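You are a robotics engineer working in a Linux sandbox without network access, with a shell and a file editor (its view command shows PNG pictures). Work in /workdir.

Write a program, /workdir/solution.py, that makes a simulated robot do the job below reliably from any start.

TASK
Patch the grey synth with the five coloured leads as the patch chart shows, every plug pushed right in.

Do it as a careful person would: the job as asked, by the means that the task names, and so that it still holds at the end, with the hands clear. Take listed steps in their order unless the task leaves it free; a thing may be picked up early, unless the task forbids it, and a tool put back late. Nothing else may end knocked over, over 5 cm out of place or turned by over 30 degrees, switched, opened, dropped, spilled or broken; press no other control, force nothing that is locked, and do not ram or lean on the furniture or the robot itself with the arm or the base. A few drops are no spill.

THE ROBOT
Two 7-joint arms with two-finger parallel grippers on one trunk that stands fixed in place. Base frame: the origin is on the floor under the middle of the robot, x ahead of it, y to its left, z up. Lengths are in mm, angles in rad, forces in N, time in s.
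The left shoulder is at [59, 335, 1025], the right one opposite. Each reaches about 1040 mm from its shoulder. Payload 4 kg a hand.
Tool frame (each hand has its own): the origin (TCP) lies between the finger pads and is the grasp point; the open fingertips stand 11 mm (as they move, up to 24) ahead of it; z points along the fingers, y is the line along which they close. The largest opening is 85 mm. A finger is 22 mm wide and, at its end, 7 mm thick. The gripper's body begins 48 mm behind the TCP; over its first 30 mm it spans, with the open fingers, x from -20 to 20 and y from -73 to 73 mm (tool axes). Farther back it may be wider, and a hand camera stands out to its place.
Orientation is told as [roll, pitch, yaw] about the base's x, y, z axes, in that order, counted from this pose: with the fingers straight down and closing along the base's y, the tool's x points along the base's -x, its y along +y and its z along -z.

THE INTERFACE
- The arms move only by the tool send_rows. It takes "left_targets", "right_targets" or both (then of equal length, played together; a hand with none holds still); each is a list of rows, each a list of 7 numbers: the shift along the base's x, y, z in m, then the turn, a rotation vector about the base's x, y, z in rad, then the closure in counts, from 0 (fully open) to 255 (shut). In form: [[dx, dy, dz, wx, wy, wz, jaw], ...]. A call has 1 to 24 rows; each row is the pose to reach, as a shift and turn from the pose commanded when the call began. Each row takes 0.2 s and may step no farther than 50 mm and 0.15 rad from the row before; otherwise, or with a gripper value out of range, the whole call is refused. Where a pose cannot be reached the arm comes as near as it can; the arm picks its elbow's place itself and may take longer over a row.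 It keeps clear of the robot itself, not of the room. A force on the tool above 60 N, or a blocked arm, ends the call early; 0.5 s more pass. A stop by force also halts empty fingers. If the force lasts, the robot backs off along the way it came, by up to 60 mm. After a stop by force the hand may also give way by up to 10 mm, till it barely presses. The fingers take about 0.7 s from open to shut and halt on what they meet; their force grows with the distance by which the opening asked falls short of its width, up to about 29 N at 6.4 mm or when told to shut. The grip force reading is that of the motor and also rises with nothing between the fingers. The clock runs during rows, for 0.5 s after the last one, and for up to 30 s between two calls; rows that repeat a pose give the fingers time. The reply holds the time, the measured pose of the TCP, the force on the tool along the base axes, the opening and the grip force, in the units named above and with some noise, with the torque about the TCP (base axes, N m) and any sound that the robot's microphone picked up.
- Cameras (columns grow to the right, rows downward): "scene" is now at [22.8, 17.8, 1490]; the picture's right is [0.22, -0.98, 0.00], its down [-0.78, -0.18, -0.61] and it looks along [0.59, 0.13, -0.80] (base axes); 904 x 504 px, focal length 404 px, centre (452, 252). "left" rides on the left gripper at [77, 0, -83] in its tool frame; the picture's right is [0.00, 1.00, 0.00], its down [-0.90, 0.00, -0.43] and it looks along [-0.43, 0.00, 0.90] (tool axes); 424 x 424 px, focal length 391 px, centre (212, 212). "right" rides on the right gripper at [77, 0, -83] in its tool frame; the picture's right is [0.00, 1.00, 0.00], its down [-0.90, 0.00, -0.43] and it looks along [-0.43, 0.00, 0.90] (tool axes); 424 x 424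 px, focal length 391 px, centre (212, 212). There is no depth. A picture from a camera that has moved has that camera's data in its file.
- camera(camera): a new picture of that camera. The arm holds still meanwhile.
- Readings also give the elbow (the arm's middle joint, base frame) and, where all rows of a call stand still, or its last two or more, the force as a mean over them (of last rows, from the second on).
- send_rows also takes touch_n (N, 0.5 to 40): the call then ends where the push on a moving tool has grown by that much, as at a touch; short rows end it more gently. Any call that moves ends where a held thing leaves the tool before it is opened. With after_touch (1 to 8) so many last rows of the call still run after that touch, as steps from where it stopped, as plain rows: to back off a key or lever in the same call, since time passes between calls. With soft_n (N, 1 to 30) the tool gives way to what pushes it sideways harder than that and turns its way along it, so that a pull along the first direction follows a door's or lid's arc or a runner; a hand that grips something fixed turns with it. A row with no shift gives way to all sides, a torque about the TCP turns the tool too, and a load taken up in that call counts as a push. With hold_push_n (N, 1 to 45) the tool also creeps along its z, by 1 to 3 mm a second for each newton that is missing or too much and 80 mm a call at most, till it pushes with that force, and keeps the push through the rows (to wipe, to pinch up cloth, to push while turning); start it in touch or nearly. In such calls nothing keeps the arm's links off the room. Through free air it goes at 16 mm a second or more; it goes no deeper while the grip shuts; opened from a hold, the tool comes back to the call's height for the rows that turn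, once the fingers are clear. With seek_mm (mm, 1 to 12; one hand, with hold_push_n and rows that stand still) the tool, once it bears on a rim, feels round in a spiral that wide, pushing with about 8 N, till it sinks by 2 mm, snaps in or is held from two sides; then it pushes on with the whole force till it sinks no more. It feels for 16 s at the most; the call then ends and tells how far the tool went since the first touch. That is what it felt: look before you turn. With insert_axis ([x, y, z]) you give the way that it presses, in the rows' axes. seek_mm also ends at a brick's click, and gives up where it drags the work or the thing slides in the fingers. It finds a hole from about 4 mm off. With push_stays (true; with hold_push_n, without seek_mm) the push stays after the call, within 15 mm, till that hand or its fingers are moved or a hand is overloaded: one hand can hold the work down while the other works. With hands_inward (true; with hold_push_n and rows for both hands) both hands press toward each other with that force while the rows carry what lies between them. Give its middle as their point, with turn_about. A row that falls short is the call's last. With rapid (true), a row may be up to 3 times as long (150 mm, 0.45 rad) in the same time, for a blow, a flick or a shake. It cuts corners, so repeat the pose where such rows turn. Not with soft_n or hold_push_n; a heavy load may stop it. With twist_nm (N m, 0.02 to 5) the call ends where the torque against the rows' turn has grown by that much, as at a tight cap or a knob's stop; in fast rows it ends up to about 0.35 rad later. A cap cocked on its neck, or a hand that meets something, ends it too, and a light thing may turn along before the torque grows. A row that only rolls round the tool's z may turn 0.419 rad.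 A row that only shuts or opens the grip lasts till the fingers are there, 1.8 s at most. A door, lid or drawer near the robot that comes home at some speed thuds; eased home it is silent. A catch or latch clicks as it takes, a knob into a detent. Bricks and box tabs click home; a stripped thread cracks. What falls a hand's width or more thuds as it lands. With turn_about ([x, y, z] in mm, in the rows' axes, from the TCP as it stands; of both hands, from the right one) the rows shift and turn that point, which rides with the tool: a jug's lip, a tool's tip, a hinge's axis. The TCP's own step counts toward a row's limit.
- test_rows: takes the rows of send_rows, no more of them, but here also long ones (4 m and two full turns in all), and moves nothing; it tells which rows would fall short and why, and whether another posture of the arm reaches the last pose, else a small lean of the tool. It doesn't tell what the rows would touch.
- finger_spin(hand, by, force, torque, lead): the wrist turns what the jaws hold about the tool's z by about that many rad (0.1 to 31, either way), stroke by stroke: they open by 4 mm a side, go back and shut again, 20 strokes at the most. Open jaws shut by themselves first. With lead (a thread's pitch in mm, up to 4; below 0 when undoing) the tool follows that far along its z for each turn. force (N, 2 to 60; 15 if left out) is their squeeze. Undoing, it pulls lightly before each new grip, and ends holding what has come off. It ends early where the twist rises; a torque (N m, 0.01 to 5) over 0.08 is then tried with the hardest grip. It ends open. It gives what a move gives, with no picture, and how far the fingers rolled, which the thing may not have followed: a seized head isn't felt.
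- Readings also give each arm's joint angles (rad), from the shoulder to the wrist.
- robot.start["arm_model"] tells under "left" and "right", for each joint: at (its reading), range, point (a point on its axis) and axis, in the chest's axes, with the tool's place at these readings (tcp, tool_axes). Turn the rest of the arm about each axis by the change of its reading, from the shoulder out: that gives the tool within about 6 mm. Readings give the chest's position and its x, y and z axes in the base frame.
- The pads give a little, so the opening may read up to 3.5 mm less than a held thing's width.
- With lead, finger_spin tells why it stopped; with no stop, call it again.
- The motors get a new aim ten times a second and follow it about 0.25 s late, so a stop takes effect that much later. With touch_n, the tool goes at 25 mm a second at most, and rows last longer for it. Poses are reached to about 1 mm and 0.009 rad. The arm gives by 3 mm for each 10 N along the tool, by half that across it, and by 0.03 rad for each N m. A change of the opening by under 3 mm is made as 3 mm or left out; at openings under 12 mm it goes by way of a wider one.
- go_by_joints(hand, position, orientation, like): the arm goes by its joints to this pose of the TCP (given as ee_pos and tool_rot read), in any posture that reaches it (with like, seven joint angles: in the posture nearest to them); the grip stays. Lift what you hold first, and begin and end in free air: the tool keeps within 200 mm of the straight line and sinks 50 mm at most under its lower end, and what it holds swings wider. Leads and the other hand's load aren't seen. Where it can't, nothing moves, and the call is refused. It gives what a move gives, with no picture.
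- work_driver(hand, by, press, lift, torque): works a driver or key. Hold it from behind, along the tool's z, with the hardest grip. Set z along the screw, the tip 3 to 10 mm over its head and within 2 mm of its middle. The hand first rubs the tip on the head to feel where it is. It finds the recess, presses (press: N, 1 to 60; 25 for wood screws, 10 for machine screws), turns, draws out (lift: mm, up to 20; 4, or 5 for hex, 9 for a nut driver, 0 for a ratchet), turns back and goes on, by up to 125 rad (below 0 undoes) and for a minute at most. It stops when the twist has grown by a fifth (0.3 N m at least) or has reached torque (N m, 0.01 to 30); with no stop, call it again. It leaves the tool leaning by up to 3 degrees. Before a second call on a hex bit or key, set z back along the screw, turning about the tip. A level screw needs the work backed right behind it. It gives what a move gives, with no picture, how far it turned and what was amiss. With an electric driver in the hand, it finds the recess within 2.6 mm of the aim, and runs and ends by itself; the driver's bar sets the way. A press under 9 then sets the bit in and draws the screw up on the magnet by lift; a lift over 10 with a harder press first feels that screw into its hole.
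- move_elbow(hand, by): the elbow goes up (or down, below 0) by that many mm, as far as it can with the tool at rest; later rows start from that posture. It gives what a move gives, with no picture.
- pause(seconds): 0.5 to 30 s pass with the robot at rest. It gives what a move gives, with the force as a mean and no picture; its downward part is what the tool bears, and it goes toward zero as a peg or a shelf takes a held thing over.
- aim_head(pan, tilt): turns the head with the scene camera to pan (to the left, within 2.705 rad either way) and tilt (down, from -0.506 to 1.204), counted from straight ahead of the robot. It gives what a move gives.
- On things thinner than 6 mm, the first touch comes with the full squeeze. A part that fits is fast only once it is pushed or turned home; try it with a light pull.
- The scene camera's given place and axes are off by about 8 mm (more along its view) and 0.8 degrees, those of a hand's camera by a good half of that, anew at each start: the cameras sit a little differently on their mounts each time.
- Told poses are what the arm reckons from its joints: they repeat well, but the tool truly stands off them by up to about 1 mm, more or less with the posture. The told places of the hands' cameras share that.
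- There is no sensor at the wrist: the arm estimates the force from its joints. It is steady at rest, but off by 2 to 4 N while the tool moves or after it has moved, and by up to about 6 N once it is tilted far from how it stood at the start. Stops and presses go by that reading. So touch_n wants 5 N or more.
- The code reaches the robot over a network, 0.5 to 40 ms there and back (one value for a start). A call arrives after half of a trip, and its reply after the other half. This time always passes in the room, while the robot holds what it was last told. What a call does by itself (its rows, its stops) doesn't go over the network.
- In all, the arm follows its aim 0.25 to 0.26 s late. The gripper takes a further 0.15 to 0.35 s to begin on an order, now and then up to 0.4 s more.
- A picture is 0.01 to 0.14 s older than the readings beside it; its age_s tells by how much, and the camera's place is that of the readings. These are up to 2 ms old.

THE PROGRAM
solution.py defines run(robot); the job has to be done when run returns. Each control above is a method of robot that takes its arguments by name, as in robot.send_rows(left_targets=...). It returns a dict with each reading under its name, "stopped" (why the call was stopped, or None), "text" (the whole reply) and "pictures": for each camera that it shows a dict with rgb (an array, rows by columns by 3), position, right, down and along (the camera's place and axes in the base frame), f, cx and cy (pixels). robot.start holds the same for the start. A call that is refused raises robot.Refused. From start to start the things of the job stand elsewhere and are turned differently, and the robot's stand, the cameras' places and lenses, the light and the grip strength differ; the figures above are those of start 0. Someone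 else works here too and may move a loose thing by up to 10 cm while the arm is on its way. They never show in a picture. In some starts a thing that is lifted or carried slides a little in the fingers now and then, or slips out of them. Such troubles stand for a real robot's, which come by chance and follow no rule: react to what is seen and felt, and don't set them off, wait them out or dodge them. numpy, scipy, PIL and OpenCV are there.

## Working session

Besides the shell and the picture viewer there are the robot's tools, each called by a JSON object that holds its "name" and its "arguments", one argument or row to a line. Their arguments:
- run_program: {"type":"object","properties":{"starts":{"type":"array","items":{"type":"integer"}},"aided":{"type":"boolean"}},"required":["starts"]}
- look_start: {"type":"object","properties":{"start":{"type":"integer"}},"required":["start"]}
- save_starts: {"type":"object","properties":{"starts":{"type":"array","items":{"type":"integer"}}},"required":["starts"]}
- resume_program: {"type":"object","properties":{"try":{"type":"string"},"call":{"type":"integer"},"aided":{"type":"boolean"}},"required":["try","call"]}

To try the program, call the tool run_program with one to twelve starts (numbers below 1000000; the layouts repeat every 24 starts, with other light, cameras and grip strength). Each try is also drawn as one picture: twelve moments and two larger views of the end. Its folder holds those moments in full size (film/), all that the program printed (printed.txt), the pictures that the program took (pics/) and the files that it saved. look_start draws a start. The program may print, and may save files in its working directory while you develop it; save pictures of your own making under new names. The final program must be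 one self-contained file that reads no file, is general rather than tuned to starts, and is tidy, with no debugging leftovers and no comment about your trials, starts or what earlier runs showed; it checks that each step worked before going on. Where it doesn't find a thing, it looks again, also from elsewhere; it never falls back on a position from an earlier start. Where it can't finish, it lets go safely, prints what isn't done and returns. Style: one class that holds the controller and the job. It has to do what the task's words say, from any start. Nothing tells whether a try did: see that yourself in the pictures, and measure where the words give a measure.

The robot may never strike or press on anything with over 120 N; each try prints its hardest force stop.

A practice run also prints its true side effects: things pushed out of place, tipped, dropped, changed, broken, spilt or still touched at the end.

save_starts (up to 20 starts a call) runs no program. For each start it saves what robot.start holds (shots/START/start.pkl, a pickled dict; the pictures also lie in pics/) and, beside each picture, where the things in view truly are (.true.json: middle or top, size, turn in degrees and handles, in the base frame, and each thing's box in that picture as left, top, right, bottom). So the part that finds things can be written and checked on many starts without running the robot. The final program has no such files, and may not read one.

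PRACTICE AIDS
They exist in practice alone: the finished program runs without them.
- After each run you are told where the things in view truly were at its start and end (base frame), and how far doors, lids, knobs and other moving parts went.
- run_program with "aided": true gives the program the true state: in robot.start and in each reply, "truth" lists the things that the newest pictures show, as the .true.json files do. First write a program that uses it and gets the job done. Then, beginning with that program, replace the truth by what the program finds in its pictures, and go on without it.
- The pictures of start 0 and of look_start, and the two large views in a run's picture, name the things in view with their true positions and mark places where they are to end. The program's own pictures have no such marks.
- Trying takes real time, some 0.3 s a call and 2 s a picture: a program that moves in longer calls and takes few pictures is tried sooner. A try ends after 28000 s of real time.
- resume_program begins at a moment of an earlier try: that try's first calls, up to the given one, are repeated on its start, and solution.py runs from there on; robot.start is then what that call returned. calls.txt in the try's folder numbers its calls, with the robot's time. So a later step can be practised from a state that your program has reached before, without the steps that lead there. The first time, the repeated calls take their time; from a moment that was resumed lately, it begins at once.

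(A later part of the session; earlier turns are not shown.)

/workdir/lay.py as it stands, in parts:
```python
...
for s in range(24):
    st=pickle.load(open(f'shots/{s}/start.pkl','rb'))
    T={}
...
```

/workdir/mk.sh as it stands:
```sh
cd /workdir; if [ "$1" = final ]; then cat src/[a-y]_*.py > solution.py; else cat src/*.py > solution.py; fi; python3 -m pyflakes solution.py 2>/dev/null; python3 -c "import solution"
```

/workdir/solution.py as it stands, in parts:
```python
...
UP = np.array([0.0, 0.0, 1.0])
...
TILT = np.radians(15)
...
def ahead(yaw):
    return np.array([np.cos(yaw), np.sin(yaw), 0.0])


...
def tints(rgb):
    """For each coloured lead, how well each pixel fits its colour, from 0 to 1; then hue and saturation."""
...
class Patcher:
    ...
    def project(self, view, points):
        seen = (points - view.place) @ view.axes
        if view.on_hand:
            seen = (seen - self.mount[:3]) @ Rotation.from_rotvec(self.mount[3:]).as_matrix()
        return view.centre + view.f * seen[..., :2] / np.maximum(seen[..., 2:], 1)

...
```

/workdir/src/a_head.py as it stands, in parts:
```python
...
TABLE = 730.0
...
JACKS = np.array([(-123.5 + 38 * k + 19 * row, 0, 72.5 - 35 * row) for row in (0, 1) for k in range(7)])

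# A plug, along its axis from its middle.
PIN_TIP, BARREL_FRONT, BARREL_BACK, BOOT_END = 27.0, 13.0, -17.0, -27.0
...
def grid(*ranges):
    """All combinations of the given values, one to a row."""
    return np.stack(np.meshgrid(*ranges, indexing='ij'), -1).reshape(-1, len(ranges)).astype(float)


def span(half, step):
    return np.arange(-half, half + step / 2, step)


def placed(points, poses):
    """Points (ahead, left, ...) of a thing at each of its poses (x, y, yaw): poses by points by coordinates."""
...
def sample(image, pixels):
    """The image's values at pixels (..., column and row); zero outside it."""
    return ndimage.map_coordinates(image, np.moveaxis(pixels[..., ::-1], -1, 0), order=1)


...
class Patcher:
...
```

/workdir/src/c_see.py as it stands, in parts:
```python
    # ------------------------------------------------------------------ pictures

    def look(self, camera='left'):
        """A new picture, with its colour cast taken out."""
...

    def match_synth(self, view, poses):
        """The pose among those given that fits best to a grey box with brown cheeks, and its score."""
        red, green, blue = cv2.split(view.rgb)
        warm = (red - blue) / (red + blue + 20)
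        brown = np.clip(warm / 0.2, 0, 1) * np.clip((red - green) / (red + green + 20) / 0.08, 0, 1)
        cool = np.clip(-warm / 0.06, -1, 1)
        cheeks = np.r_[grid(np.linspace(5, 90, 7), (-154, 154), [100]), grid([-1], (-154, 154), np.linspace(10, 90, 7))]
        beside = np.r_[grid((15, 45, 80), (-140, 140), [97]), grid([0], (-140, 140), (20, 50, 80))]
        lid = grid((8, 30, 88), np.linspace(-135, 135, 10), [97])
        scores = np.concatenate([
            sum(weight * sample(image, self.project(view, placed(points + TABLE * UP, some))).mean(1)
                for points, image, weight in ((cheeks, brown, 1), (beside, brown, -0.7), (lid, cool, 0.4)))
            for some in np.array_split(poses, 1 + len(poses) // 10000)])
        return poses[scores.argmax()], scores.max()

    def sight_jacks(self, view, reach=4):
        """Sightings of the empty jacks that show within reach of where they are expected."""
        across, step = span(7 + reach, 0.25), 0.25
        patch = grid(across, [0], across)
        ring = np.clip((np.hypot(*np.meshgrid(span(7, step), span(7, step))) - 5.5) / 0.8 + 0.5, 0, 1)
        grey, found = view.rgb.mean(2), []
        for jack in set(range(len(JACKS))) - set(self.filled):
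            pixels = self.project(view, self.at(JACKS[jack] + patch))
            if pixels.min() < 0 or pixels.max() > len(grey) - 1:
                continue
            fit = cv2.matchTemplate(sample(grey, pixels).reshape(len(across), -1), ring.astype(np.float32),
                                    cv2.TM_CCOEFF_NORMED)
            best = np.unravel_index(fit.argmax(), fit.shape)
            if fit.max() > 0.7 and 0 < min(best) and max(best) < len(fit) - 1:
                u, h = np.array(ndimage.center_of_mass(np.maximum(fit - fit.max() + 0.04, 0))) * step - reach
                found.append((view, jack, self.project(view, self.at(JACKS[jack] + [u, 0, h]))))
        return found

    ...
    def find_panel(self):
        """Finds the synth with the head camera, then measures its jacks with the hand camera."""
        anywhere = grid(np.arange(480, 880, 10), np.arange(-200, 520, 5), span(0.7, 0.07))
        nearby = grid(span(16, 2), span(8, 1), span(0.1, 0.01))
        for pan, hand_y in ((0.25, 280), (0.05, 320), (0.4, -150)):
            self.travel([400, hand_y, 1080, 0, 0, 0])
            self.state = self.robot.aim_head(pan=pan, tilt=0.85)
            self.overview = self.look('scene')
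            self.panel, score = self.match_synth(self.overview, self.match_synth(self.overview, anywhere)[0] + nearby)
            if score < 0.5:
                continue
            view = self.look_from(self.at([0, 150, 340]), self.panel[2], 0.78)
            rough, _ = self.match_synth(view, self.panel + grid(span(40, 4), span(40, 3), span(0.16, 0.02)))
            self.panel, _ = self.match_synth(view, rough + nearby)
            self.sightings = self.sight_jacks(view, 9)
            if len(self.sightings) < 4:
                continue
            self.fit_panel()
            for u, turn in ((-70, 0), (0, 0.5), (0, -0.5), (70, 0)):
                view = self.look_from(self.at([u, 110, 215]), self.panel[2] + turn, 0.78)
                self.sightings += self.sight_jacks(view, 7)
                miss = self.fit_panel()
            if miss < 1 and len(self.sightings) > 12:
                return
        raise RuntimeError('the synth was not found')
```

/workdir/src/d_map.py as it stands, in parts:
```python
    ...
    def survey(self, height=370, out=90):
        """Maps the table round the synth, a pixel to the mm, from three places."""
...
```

```bash
cd /workdir && cat > rec.py <<'E'
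import pickle,glob,cv2,numpy as np,sys,os
from types import SimpleNamespace
def load(run):
    d=glob.glob(f'/workdir/runs/{run}*')[0] if not os.path.isdir(f'/workdir/runs/{run}') else f'/workdir/runs/{run}'
    R=pickle.load(open(d+'/rec.pkl','rb')); F=[f for f in sorted(glob.glob(d+'/pics/*.png'),key=lambda f:int(os.path.basename(f).split('_')[0])) if not os.path.basename(f).startswith('000_')]
    for r,f in zip(R,F[-len(R):]): r['file']=f
    return {r['n']:r for r in R}
def patcher(r):
    import solution
    pic=dict(r['pic'],rgb=cv2.imread(r['file'])[...,::-1])
    p=solution.Patcher(SimpleNamespace(start=r['state'],camera=lambda camera:{'pictures':{camera:pic}}))
    p.panel,p.mount,p.filled=r['panel'],r['mount'],dict(r['filled'])
    return p,p.look(r['cam'])
if __name__=='__main__':
    R=load(sys.argv[1])
    if len(sys.argv)==2: print(list(R)); sys.exit()
    cols,sc=int(sys.argv[2]),float(sys.argv[3]); ims=[]
    for n in map(int,sys.argv[4:]):
        n=max(k for k in R if k<=n); im=cv2.resize(cv2.imread(R[n]['file']),None,fx=sc,fy=sc,interpolation=cv2.INTER_AREA if sc<1 else cv2.INTER_CUBIC)
        im=np.clip(im*1.25,0,255).astype(np.uint8)
        cv2.putText(im,str(n),(4,14),0,0.5,(0,255,255),1); ims.append(im)
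    H=max(i.shape[0] for i in ims); W=max(i.shape[1] for i in ims); m=np.zeros(((len(ims)+cols-1)//cols*H,cols*W,3),np.uint8)
    for k,i in enumerate(ims): m[k//cols*H:k//cols*H+i.shape[0],k%cols*W:k%cols*W+i.shape[1]]=i
    cv2.imwrite('/workdir/v/a.png',m)
E
python3 rec.py 009; head -50 runs/009_start0/calls.txt | tail -22 | tr '\n' ';'; python3 rec.py 009 4 0.9 18 62 89 145 149 157 159 171 173 177 185 188
```

```text
[6, 8, 10, 12, 14, 16, 18, 20, 22, 24, 26, 34, 36, 60, 62, 64, 66, 73, 76, 87, 89, 91, 93, 99, 102, 114, 116, 118, 120, 128, 131, 143, 145, 147, 149, 157, 159, 171, 173, 175, 177, 185, 188]
29 40.8 s send_rows;30 41.7 s send_rows;31 43.3 s send_rows;32 44.6 s send_rows;33 45.7 s send_rows;34 45.8 s camera;35 50.0 s send_rows;36 50.0 s camera;37 53.0 s send_rows;38 53.9 s send_rows;39 54.9 s send_rows;40 56.8 s send_rows;41 58.5 s send_rows;42 59.5 s send_rows;43 60.4 s send_rows;44 62.3 s send_rows;45 64.1 s send_rows;46 65.0 s send_rows;47 66.0 s send_rows;48 67.9 s send_rows;49 69.6 s send_rows;50 70.6 s send_rows;
```

View /workdir/v/a.png

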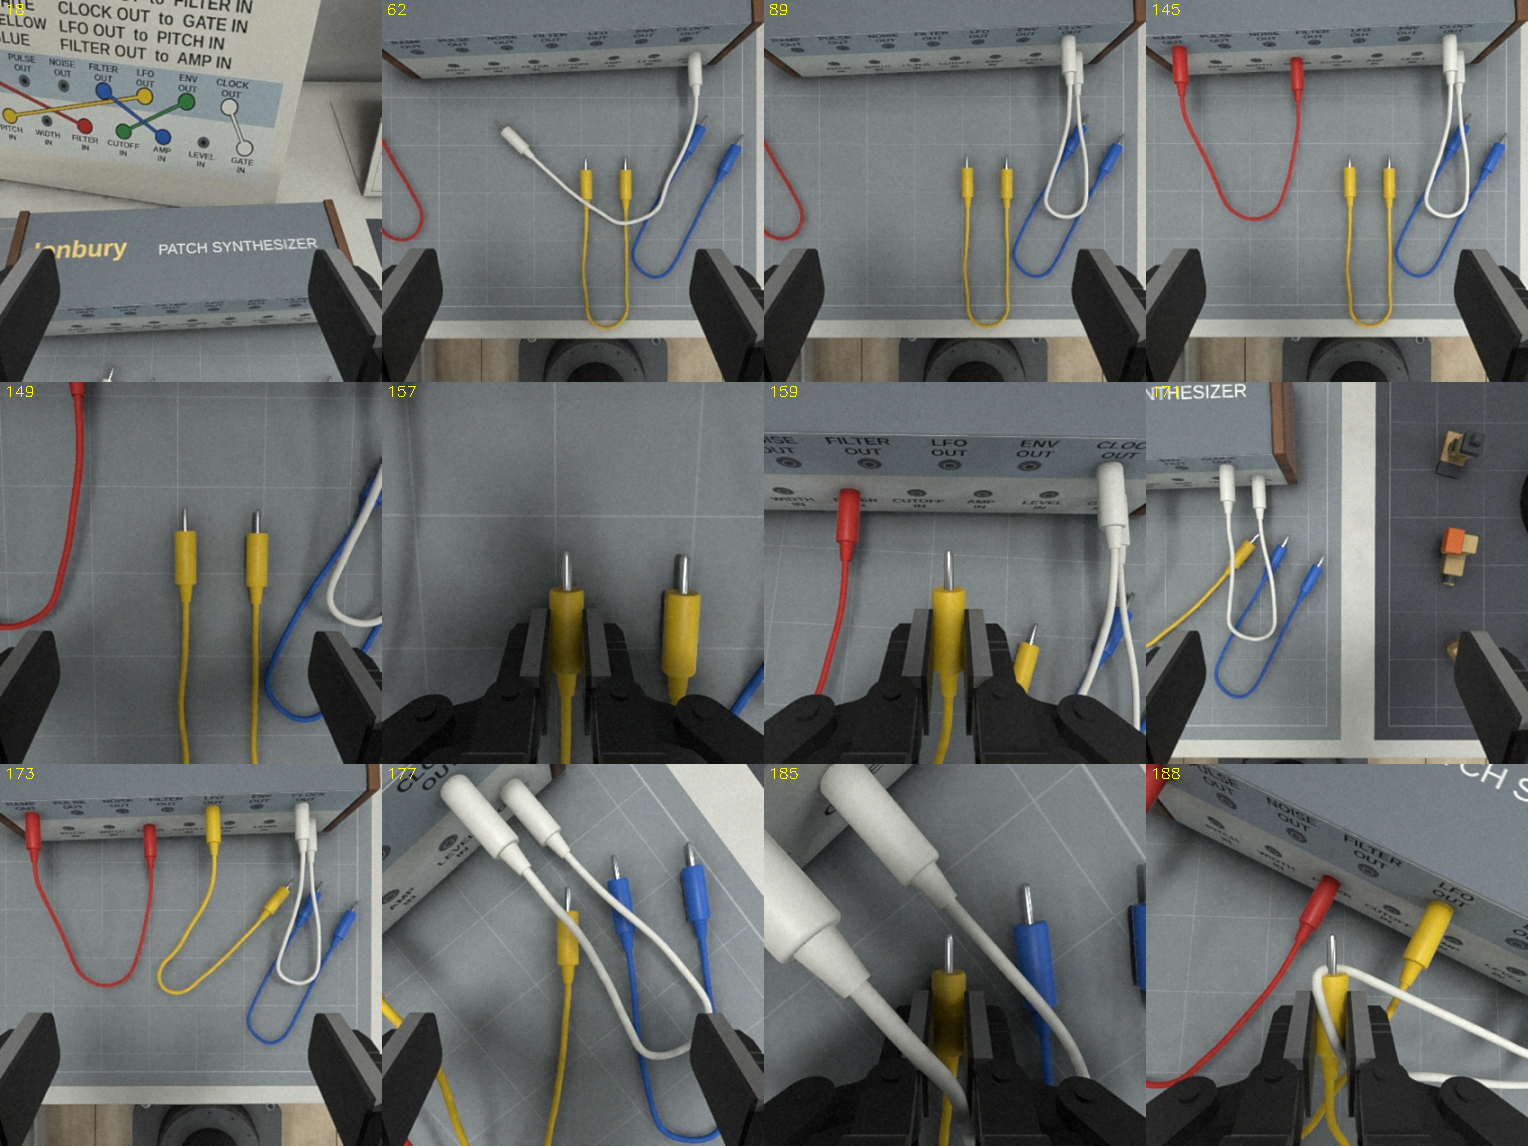

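```bash
cd /workdir && cat > t_ch0.py <<'E'
import pickle,json,glob,numpy as np
import rec
R=rec.load('009')
for n,r in R.items():
    for t in r['truth']:
        if 'chart' in t['name']: print(n,t); break
    else: continue
    break
for s in range(24):
    for f in glob.glob(f'shots/{s}/pics/*.true.json'):
        for t in json.load(open(f))['things']:
            if 'chart' in t['name']: print(s,t['centre'],t['size'],t['yaw'],t['tilt'])
for s in (8,10,12,13,15,16,21,23):
    S=pickle.load(open(f'runs/007_start{s}/survey.pkl','rb'))
    print(s,[(t['centre'],t['yaw']) for e in S['log'] for t in e['truth'] if 'chart' in t['name']][:1])
E
python3 t_ch0.py; grep -h "chart" runs/*/printed.txt | head -3
```

```text
10 {'name': 'patch chart', 'centre': [942.0, 151.0, 863.0], 'size': [420.0, 193.0, 265.0], 'yaw': -100.0, 'tilt': 0, 'foot_top_z': [730.0, 995.0]}
8 []
10 []
12 []
13 []
15 []
16 []
21 []
23 []
[{'name': 'green patch lead', 'centre': [604.0, 402.0, 733.0], 'corners': [[552.0, 394.0, 732.0], [667.0, 370.0, 736.0], [673.0, 412.0, 736.0], [559.0, 428.0, 732.0]], 'top_z': 736.0}, {'name': 'green plug', 'centre': [698.0, 408.0, 736.0], 'size': [12.0, 12.0, 54.0], 'yaw': -99.0, 'tilt': 90, 'foot_top_z': [730.0, 742.0]}, {'name': 'green plug', 'centre': [692.0, 366.0, 736.0], 'size': [12.0, 12.0, 54.0], 'yaw': -99.0, 'tilt': 90, 'foot_top_z': [730.0, 742.0]}, {'name': 'red patch lead', 'centre': [557.0, 262.0, 733.0], 'corners': [[504.0, 253.0, 732.0], [517.0, 224.0, 732.0], [626.0, 273.0, 736.0], [607.0, 311.0, 736.0]], 'top_z': 736.0}, {'name': 'white patch lead', 'centre': [522.0, 154.0, 733.0], 'corners': [[469.0, 153.0, 732.0], [581.0, 115.0, 736.0], [592.0, 156.0, 736.0], [480.0, 185.0, 732.0]], 'top_z': 736.0}, {'name': 'white plug', 'centre': [616.0, 149.0, 736.0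], 'size': [12.0, 12.0, 54.0], 'yaw': -105.0, 'tilt': 90, 'foot_top_z': [730.0, 742.0]}, {'name': 'white plug', 'centre': [605.0, 109.0, 736.0], 'size': [12.0, 12.0, 54.0], 'yaw': -105.0, 'tilt': 90, 'foot_top_z': [730.0, 742.0]}, {'name': 'yellow patch lead', 'centre': [470.0, 30.0, 733.0], 'corners': [[415.0, 43.0, 732.0], [417.0, 13.0, 732.0], [537.0, 10.0, 736.0], [537.0, 52.0, 736.0]], 'top_z': 736.0}, {'name': 'yellow plug', 'centre': [562.0, 52.0, 736.0], 'size': [12.0, 12.0, 54.0], 'yaw': -90.0, 'tilt': 90, 'foot_top_z': [730.0, 742.0]}, {'name': 'yellow plug', 'centre': [562.0, 10.0, 736.0], 'size': [12.0, 12.0, 54.0], 'yaw': -90.0, 'tilt': 90, 'foot_top_z': [730.0, 742.0]}, {'name': 'blue patch lead', 'centre': [518.0, -37.0, 733.0], 'corners': [[463.0, -26.0, 732.0], [567.0, -87.0, 736.0], [587.0, -50.0, 736.0], [481.0, 0.0, 732.0]], 'top_z': 736.0}, {'name': 'blue plug', 'centre': [609.0, -62.0, 736.0], 'size': [12.0, 12.0, 54.0], 'yaw': -119.0, 'tilt': 90, 'foot_top_z': [730.0, 742.0]}, {'name': 'blue plug', 'centre': [589.0, -99.0, 736.0], 'size': [12.0, 12.0, 54.0], 'yaw': -119.0, 'tilt': 90, 'foot_top_z': [730.0, 742.0]}, {'name': 'patch synth', 'centre': [726.0, 75.0, 780.0], 'size': [316.0, 99.0, 100.0], 'yaw': -87.0, 'tilt': 0, 'foot_top_z': [730.0, 830.0]}, {'name': 'patch chart', 'centre': [942.0, 151.0, 863.0], 'size': [420.0, 193.0, 265.0], 'yaw': -100.0, 'tilt': 0, 'foot_top_z': [730.0, 995.0]}, {'name': 'lamp arm', 'centre': [609.0, -237.0, 759.0], 'size': [34.0, 50.0, 58.0], 'yaw': -100.0, 'tilt': 0, 'foot_top_z': [730.0, 788.0]}]
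```

```bash
cd /workdir && cat > t_ch0.py <<'E'
import json,numpy as np,cv2,rec
from solution import *
R=rec.load('009'); p,v=rec.patcher(R[18])
pic=json.load(open('runs/003_start0/pics/023_left.json')); pic['rgb']=cv2.imread('runs/003_start0/pics/023_left.png')[...,::-1]
p.robot.camera=lambda camera:{'pictures':{camera:pic}}; w=p.look()
def dots(v):
    f,_,_=tints(v.rgb); o={}
    for c,m in f.items():
        b=cv2.morphologyEx(np.uint8(m>.5),cv2.MORPH_OPEN,cv2.getStructuringElement(2,(11,11)))
        n,l,st,ce=cv2.connectedComponentsWithStats(b)
        o[c]=sorted([ce[i] for i in range(1,n) if ce[i][1]<260 and 8<ce[i][0]],key=lambda q:q[1])
    return o
a,b=dots(v),dots(w); print(a,b,sep='\n')
J={('blue',0):3,('blue',1):11,('green',0):5,('green',1):10,('yellow',0):4,('red',-1):9}
def P(x,j):
    yaw,lean,s,r,off=x[3:]
    k,row=j%7,j//7
    return x[:3]+ahead(yaw-np.pi/2)*((k-3.25)*s+row*off)-row*r*(UP*np.cos(lean)+ahead(yaw)*np.sin(lean))
def res(x): return np.concatenate([p.project(V,P(x,j))-D[c][i] for V,D in ((v,a),(w,b)) for (c,i),j in J.items()])
s=least_squares(res,[900,150,850,-.17,.4,45,45,22]); print(s.x,np.abs(s.fun).max())
s=least_squares(lambda x:res(np.r_[x[:3],-.1745,x[3:]]),[900,150,850,.4,45,45,22]); print(s.x,np.abs(s.fun).max())
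x=np.r_[s.x[:3],-.1745,s.x[3:]]
U,H=np.meshgrid(np.arange(-230,230.),np.arange(170,-130,-1.))
Q=x[:3]+U[...,None]*ahead(x[3]-np.pi/2)+H[...,None]*(UP*np.cos(x[4])+ahead(x[3])*np.sin(x[4]))
_,h=rec.patcher(R[6])
cv2.imwrite('v/a.png',np.hstack([cv2.remap(V.rgb,p.project(V,Q).astype(np.float32),None,1) for V in (v,w,h)])[...,::-1])
E
python3 t_ch0.py
```

```text
{'red': [array([ 93.95, 139.59])], 'yellow': [array([160.05, 106.48]), array([ 10.93, 128.35])], 'green': [array([206.62, 112.65]), array([137.01, 145.55])], 'blue': [array([114.97, 100.76]), array([180.53, 151.72])]}
{'red': [array([ 89.99, 251.55])], 'yellow': [array([164.72, 213.18])], 'green': [array([213.79, 217.38]), array([136.59, 256.4 ])], 'blue': [array([118.04, 209.2 ])]}Traceback (most recent call last):
  File "/workdir/t_ch0.py", line 20, in <module>
    s=least_squares(res,[900,150,850,-.17,.4,45,45,22]); print(s.x,np.abs(s.fun).max())
    return func(*args, **kwargs)
    vector_fun = VectorFunction(
        fun_wrapped,
    ...<6 lines>...
        workers=workers
    )
    self._update_fun()
    ~~~~~~~~~~~~~~~~^^
    self.f = self.fun_wrapped(xp_copy(self.x))
             ~~~~~~~~~~~~~~~~^^^^^^^^^^^^^^^^^
    return np.atleast_1d(self.fun(x))
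                         ~~~~~~~~^^^
    return self.f(x, *self.args, **self.kwargs)
           ~~~~~~^^^^^^^^^^^^^^^^^^^^^^^^^^^^^^
  File "/workdir/t_ch0.py", line 19, in res
    def res(x): return np.concatenate([p.project(V,P(x,j))-D[c][i] for V,D in ((v,a),(w,b)) for (c,i),j in J.items()])
                                                           ~~~~^^^
IndexError: list index out of range
```

View /workdir/v/a.png

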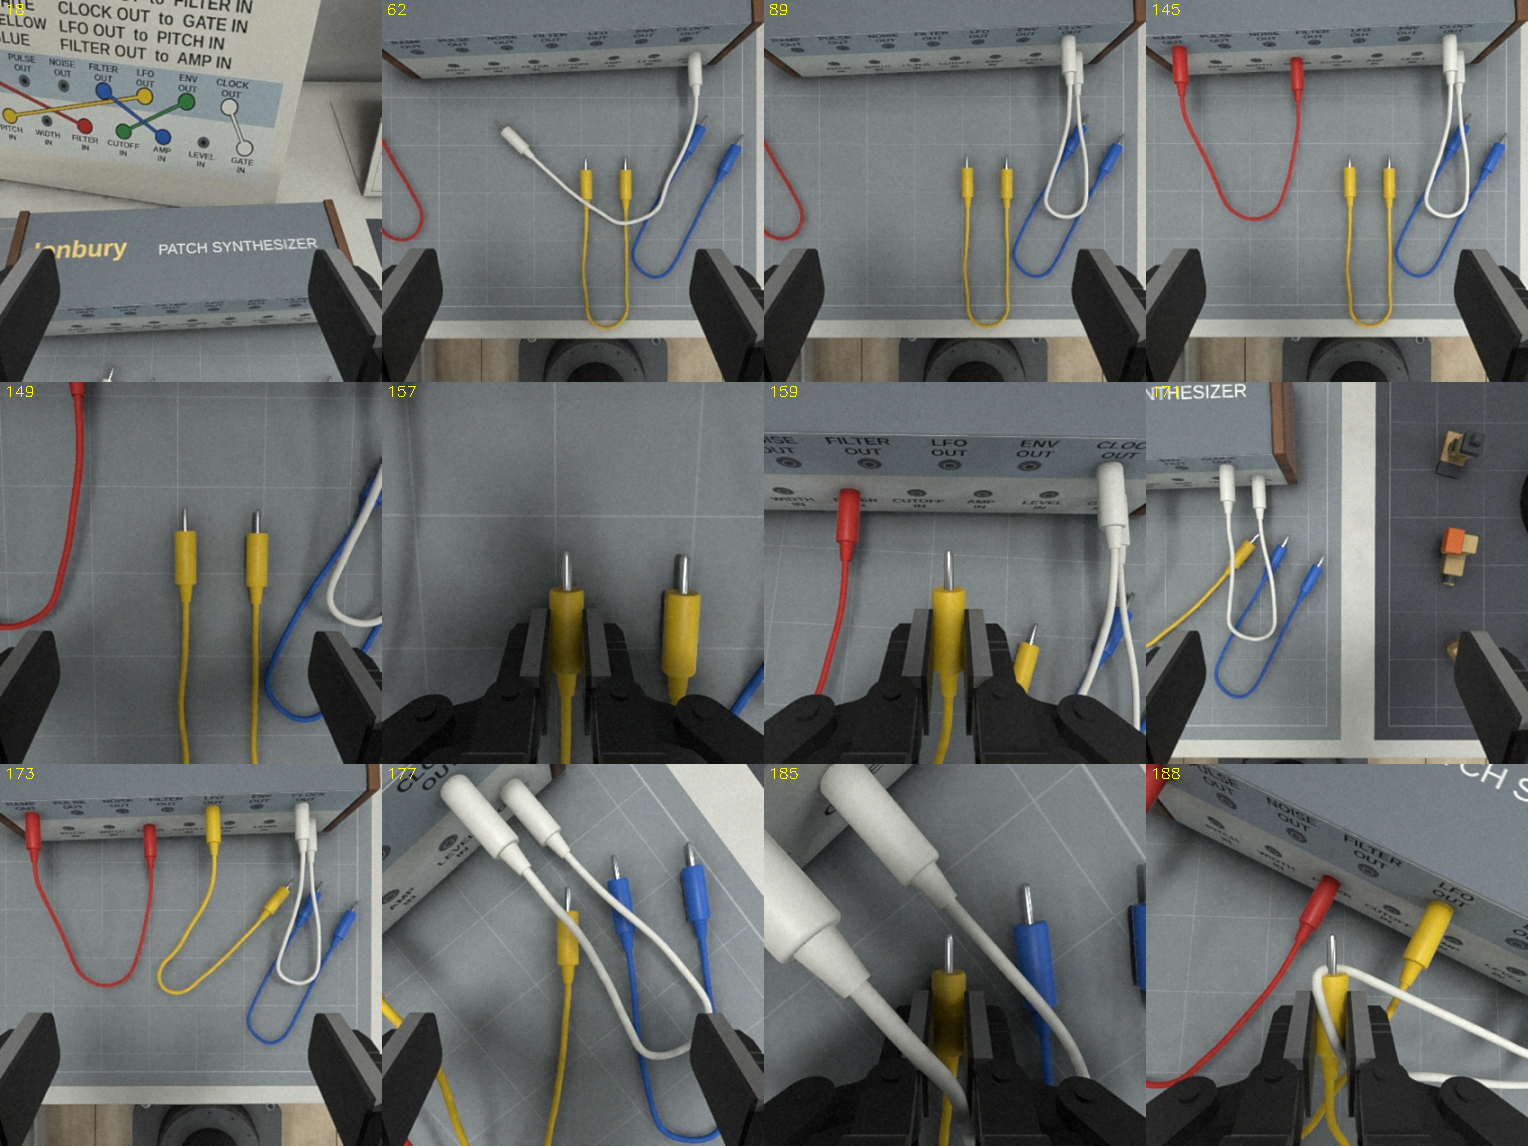

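```bash
cd /workdir && sed -i 's/ce\[i\]\[1\]<260/ce[i][1]<266/; s/^a,b=dots(v),dots(w).*/a,b=dots(v),dots(w)/' t_ch0.py && python3 t_ch0.py 2>&1 | tail -3
```

```text
[ WARN:0@0.472] global loadsave.cpp:1063 imwrite_ Unsupported depth image for selected encoder is fallbacked to CV_8U.
[914.31 155.19 854.87  -0.18   0.52  49.49  45.63  24.74] 0.2291083666340228
[914.11 155.17 854.87   0.52  49.43  45.57  24.55] 0.23898435710057697
```

View /workdir/v/a.png

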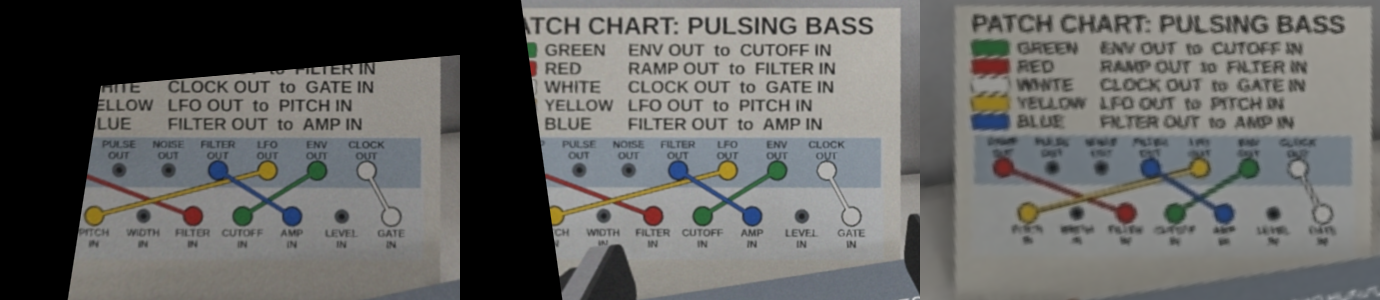

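```bash
cd /workdir && python3 - <<'E'
s=open('src/c_see.py').read()
a=s.index("    def match_synth"); b=s.index("    def sight_jacks")
s=s[:a]+'''    def best_pose(self, view, parts, poses):
        """The pose (x, y, yaw) at which a model fits a view best, and its score.

        Each part is a set of points (ahead, left, height), an image and the weight of its mean at these points.
        """
        scores = np.concatenate([
            sum(weight * sample(image, self.project(view, placed(points + TABLE * UP, some))).mean(1)
                for points, image, weight in parts)
            for some in np.array_split(poses, 1 + len(poses) // 10000)])
        return poses[scores.argmax()], scores.max()

    def match_synth(self, view, poses):
        """Fits a grey box with brown cheeks to a view, starting from the best of the poses given."""
        red, green, blue = cv2.split(view.rgb)
        warm = (red - blue) / (red + blue + 20)
        brown = np.clip(warm / 0.2, 0, 1) * np.clip((red - green) / (red + green + 20) / 0.08, 0, 1)
        cheeks = np.r_[grid(np.linspace(5, 90, 7), (-154, 154), [100]), grid([-1], (-154, 154), np.linspace(10, 90, 7))]
        beside = np.r_[grid((15, 45, 80), (-140, 140), [97]), grid([0], (-140, 140), (20, 50, 80))]
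        lid = grid((8, 30, 88), np.linspace(-135, 135, 10), [97])
        parts = (cheeks, brown, 1), (beside, brown, -0.7), (lid, np.clip(-warm / 0.06, -1, 1), 0.4)
        rough, _ = self.best_pose(view, parts, poses)
        return self.best_pose(view, parts, rough + grid(span(16, 2), span(8, 1), span(0.1, 0.01)))

    def read_chart(self, view):
        """Which jacks the chart's drawing of the panel joins by each colour; None if it doesn't read clearly."""
        def drawn(places):
            down = CHART_SCALE * (JACKS[0, 2] - places[:, 2])
            return np.c_[-down * np.sin(CHART_LEAN), -CHART_SCALE * places[:, 0], CHART_HEIGHT - down * np.cos(CHART_LEAN)]
        fits, _, saturation = tints(view.rgb)
        grey = view.rgb.mean(2)
        light = grey / cv2.medianBlur(np.clip(grey, 1, 255).astype(np.uint8), 41)
        marked = np.maximum.reduce([*fits.values(), np.clip(2.2 - 2.5 * light, 0, 1)])
        bluish = np.clip((view.rgb[..., 2] - view.rgb[..., 0]) / (grey + 10) / 0.15, 0, 1) * (1 - marked)
        dots = np.concatenate([JACKS + [u, 0, h] for u, h in ((0, 0), (3, 0), (-3, 0), (0, 3), (0, -3))])
        band, paper = grid((-138, -104, 124, 138), [0], (68, 82)), grid((-138, -124, 104, 140), [0], (30, 44))
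        parts = ((drawn(dots), marked, 1), (drawn(JACKS + [19, 0, 0]), marked, -0.5),
                 (drawn(band), bluish, 0.4), (drawn(paper), bluish, -0.4))
        rough, _ = self.best_pose(view, parts, grid(np.arange(780, 1060, 8), np.arange(-100, 480, 6), span(0.42, 0.06)))
        pose, score = self.best_pose(view, parts, rough + grid(span(12, 2), span(6, 1), span(0.06, 0.015)))
        pixels = self.project(view, placed(drawn(dots) + TABLE * UP, pose)[0])
        fits['white'] = np.clip(2.5 * light - 1.6, 0, 1) * (saturation < 0.2)
        patch = {}
        for colour, fit in fits.items():
            rows = sample(fit, pixels).reshape(-1, 2, len(JACKS) // 2).mean(0)
            second, first = np.sort(rows)[:, -2:].T
            if score < 0.6 or (first < 0.4).any() or (second > first / 2).any():
                return None
            patch[colour] = (int(rows[0].argmax()), int(rows[1].argmax()) + len(JACKS) // 2)
        return patch if len(set(sum(patch.values(), ()))) == 2 * len(patch) else None

    def find_edges(self, view):
        """The y of the dark gap between the table and the wall on its left, and the x of its front edge."""
        light = np.log(view.rgb.mean(2) + 5)
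        along = np.linspace(450, 800, 36)
        gap, depth = self.best_pose(view, ((grid(along, [0], [0]), light, -1), (grid(along, (-16, 16), [0]), light, 1)),
                                    grid([0], np.arange(self.panel[1] + 220, 680, 2), [0]))
        along = self.panel[1] + np.linspace(-250, 200, 46)
        edge, step = self.best_pose(view, ((grid([8], along, [0]), light, 1), (grid((-8, -20), along, [0]), light, -1)),
                                    grid(np.arange(250, self.panel[0] - 150, 2), [0], [0]))
        return gap[1], depth, edge[0], step

'''+s[b:]
s=s.replace('''        nearby = grid(span(16, 2), span(8, 1), span(0.1, 0.01))
''','').replace("self.match_synth(self.overview, self.match_synth(self.overview, anywhere)[0] + nearby)","self.match_synth(self.overview, anywhere)")
s=s.replace('''            rough, _ = self.match_synth(view, self.panel + grid(span(40, 4), span(40, 3), span(0.16, 0.02)))
            self.panel, _ = self.match_synth(view, rough + nearby)
''','''            self.panel, _ = self.match_synth(view, self.panel + grid(span(40, 4), span(40, 3), span(0.16, 0.02)))
''')
open('src/c_see.py','w').write(s)
s=open('src/a_head.py').read()
s=s.replace("# A plug, along","# The chart draws the panel enlarged on a leaning card, its upper jacks at this height.\nCHART_SCALE, CHART_LEAN, CHART_HEIGHT = 1.3, np.radians(30), 125.0\n\n# A plug, along")
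open('src/a_head.py','w').write(s)
E
sh mk.sh; cat > t_ch.py <<'E'
import pickle,time,numpy as np,rec
from solution import *
GOOD={'red':(0,9),'yellow':(4,7),'green':(5,10),'blue':(3,11),'white':(6,13)}
def test(tag,pic,st):
    p=Patcher(SimpleNamespace(start=st,camera=lambda camera:{'pictures':{camera:pic}})); v=p.look('scene')
    p.panel,sc=p.match_synth(v,grid(np.arange(480, 880, 10), np.arange(-200, 520, 5), span(0.7, 0.07)))
    got=[]; bp=p.best_pose
    def spy(*a): r=bp(*a); got.append(r); return r
    p.best_pose=spy
    t=time.time(); r=p.read_chart(v); print(tag,'OK  ' if r==GOOD else r,got[-1][0],round(got[-1][1],2),'syn',round(sc,2),np.array(p.find_edges(v)),round(time.time()-t,1))
for s in (8,10,12,13,15,16,21,23):
    S=pickle.load(open(f'runs/007_start{s}/survey.pkl','rb')); test(f'S{s}',S['log'][0]['pic'],S['start'])
for s in range(0,24):
    st=pickle.load(open(f'shots/{s}/start.pkl','rb')); test(s,st['pictures']['scene'],st)
E
python3 t_ch.py
```

```text
S8 OK   [940.   199.     0.06] 1.13 syn 1.31 [544.     0.24 392.     0.97] 0.4
S10 OK   [874.   199.    -0.01] 1.08 syn 0.77 [590.     0.23 332.     1.04] 0.4
S12 OK   [876.   178.    -0.03] 1.1 syn 1.11 [604.     0.27 338.     1.17] 0.4
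S13 OK   [946.   226.    -0.03] 1.05 syn 0.93 [496.     0.25 398.     0.92] 0.4
S15 OK   [930.   79.   -0.1] 1.12 syn 0.9 [495.     0.26 406.     0.93] 0.4
S16 OK   [890.    76.    -0.06] 1.07 syn 1.12 [505.     0.17 352.     0.88] 0.4
S21 OK   [952.   199.     0.01] 1.05 syn 0.86 [527.     0.21 404.     0.98] 0.4
S23 OK   [946.   184.     0.03] 1.11 syn 1.21 [596.     0.28 382.     0.98] 0.4
0 None [914.  143.   -0.2] 1.17 syn 0.93 [482.     0.34 392.     0.84] 0.4
1 OK   [942.   210.    -0.01] 1.08 syn 1.09 [492.     0.23 386.     1.  ] 0.4
2 None [918.  65.   0.] 1.03 syn 0.95 [441.     0.2  386.     0.83] 0.4
3 OK   [876.   169.    -0.07] 1.14 syn 1.22 [505.     0.27 342.     0.77] 0.4
4 OK   [876. 172.   0.] 1.1 syn 0.99 [490.     0.24 342.     0.79] 0.5
5 OK   [992.   105.     0.03] 1.08 syn 1.16 [368.     0.23 422.     0.8 ] 0.4
6 OK   [866.   249.    -0.09] 1.12 syn 1.07 [554.     0.26 326.     1.07] 0.4
7 {'red': (0, 9), 'yellow': (4, 7), 'green': (5, 10), 'blue': (3, 11), 'white': (6, 12)} [878.    62.    -0.04] 0.9 syn 0.9 [479.     0.21 384.     0.83] 0.4
8 None [940. 200.   0.] 1.12 syn 1.28 [545.     0.21 392.     0.9 ] 0.4
9 OK   [922.   154.    -0.03] 1.12 syn 1.1 [497.     0.28 384.     0.9 ] 0.4
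10 OK   [872. 195.   0.] 0.94 syn 0.71 [587.     0.22 330.     0.99] 0.4
11 OK   [838.   226.     0.06] 1.1 syn 1.0 [570.     0.22 324.     0.87] 0.4
12 OK   [872.   178.    -0.06] 1.06 syn 1.05 [602.     0.25 334.     1.16] 0.4
13 OK   [938.   224.    -0.03] 1.04 syn 0.89 [492.     0.25 392.     0.84] 0.4
14 OK   [848.   197.    -0.09] 1.1 syn 0.97 [478.     0.26 386.     0.81] 0.4
15 None [926.    76.    -0.12] 1.14 syn 0.87 [491.     0.26 404.     0.89] 0.4
16 None [890.    74.    -0.06] 0.73 syn 1.1 [501.     0.2  352.     0.87] 0.4
17 OK   [960.   252.    -0.07] 1.12 syn 1.28 [600.     0.19 398.     0.86] 0.4
18 OK   [900.   256.     0.04] 1.09 syn 0.71 [587.     0.27 376.     1.  ] 0.4
19 {'red': (1, 10), 'yellow': (5, 8), 'green': (6, 11), 'blue': (4, 12), 'white': (0, 7)} [848.   149.     0.24] 1.0 syn 1.14 [528.     0.22 350.     0.96] 0.4
20 None [986. 243.   0.] 1.06 syn 1.0 [389.     0.17 414.     0.85] 0.4
21 OK   [952.   201.     0.01] 1.05 syn 0.79 [527.     0.19 404.     0.97] 0.4
22 None [900.    99.    -0.03] 1.16 syn 0.94 [511.     0.23 394.     0.8 ] 0.4
23 {'red': (1, 10), 'yellow': (5, 8), 'green': (6, 11), 'blue': (4, 12), 'white': (0, 7)} [946.   234.     0.03] 1.06 syn 1.21 [597.     0.28 384.     0.94] 0.4
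```

```bash
cd /workdir && cat > t_hand.py <<'E'
import numpy as np,cv2,rec,sys
from solution import *
R=rec.load(sys.argv[1]); tiles=[]
for n in map(int,sys.argv[2:]):
    p,v=rec.patcher(R[n]); place,axes=v.tool
    A,S=np.meshgrid(np.arange(36,-42,-.2),np.arange(-10,10.01,.2),indexing='ij')
    ax=np.array([np.cos(TILT),0,np.sin(TILT)]); c=np.array([2.6,0,22.])
    P=place+(c+A[...,None]*ax+S[...,None]*[0,1,0])@axes.T
    im=np.clip(cv2.remap(v.rgb,p.project(v,P).astype(np.float32),None,1)*1.4,0,255).astype(np.uint8)
    for a in (27,13,-17,-27): im[int((36-a)*5),:12]=(255,0,255)
    im[:15,50]=(255,0,255)
    tiles.append(im)
cv2.imwrite('v/a.png',np.hstack(tiles)[...,::-1])
E
python3 t_hand.py 009 34 36 73 76 99 102 128 131 157 159 185 188
```

```text
(no output)
```

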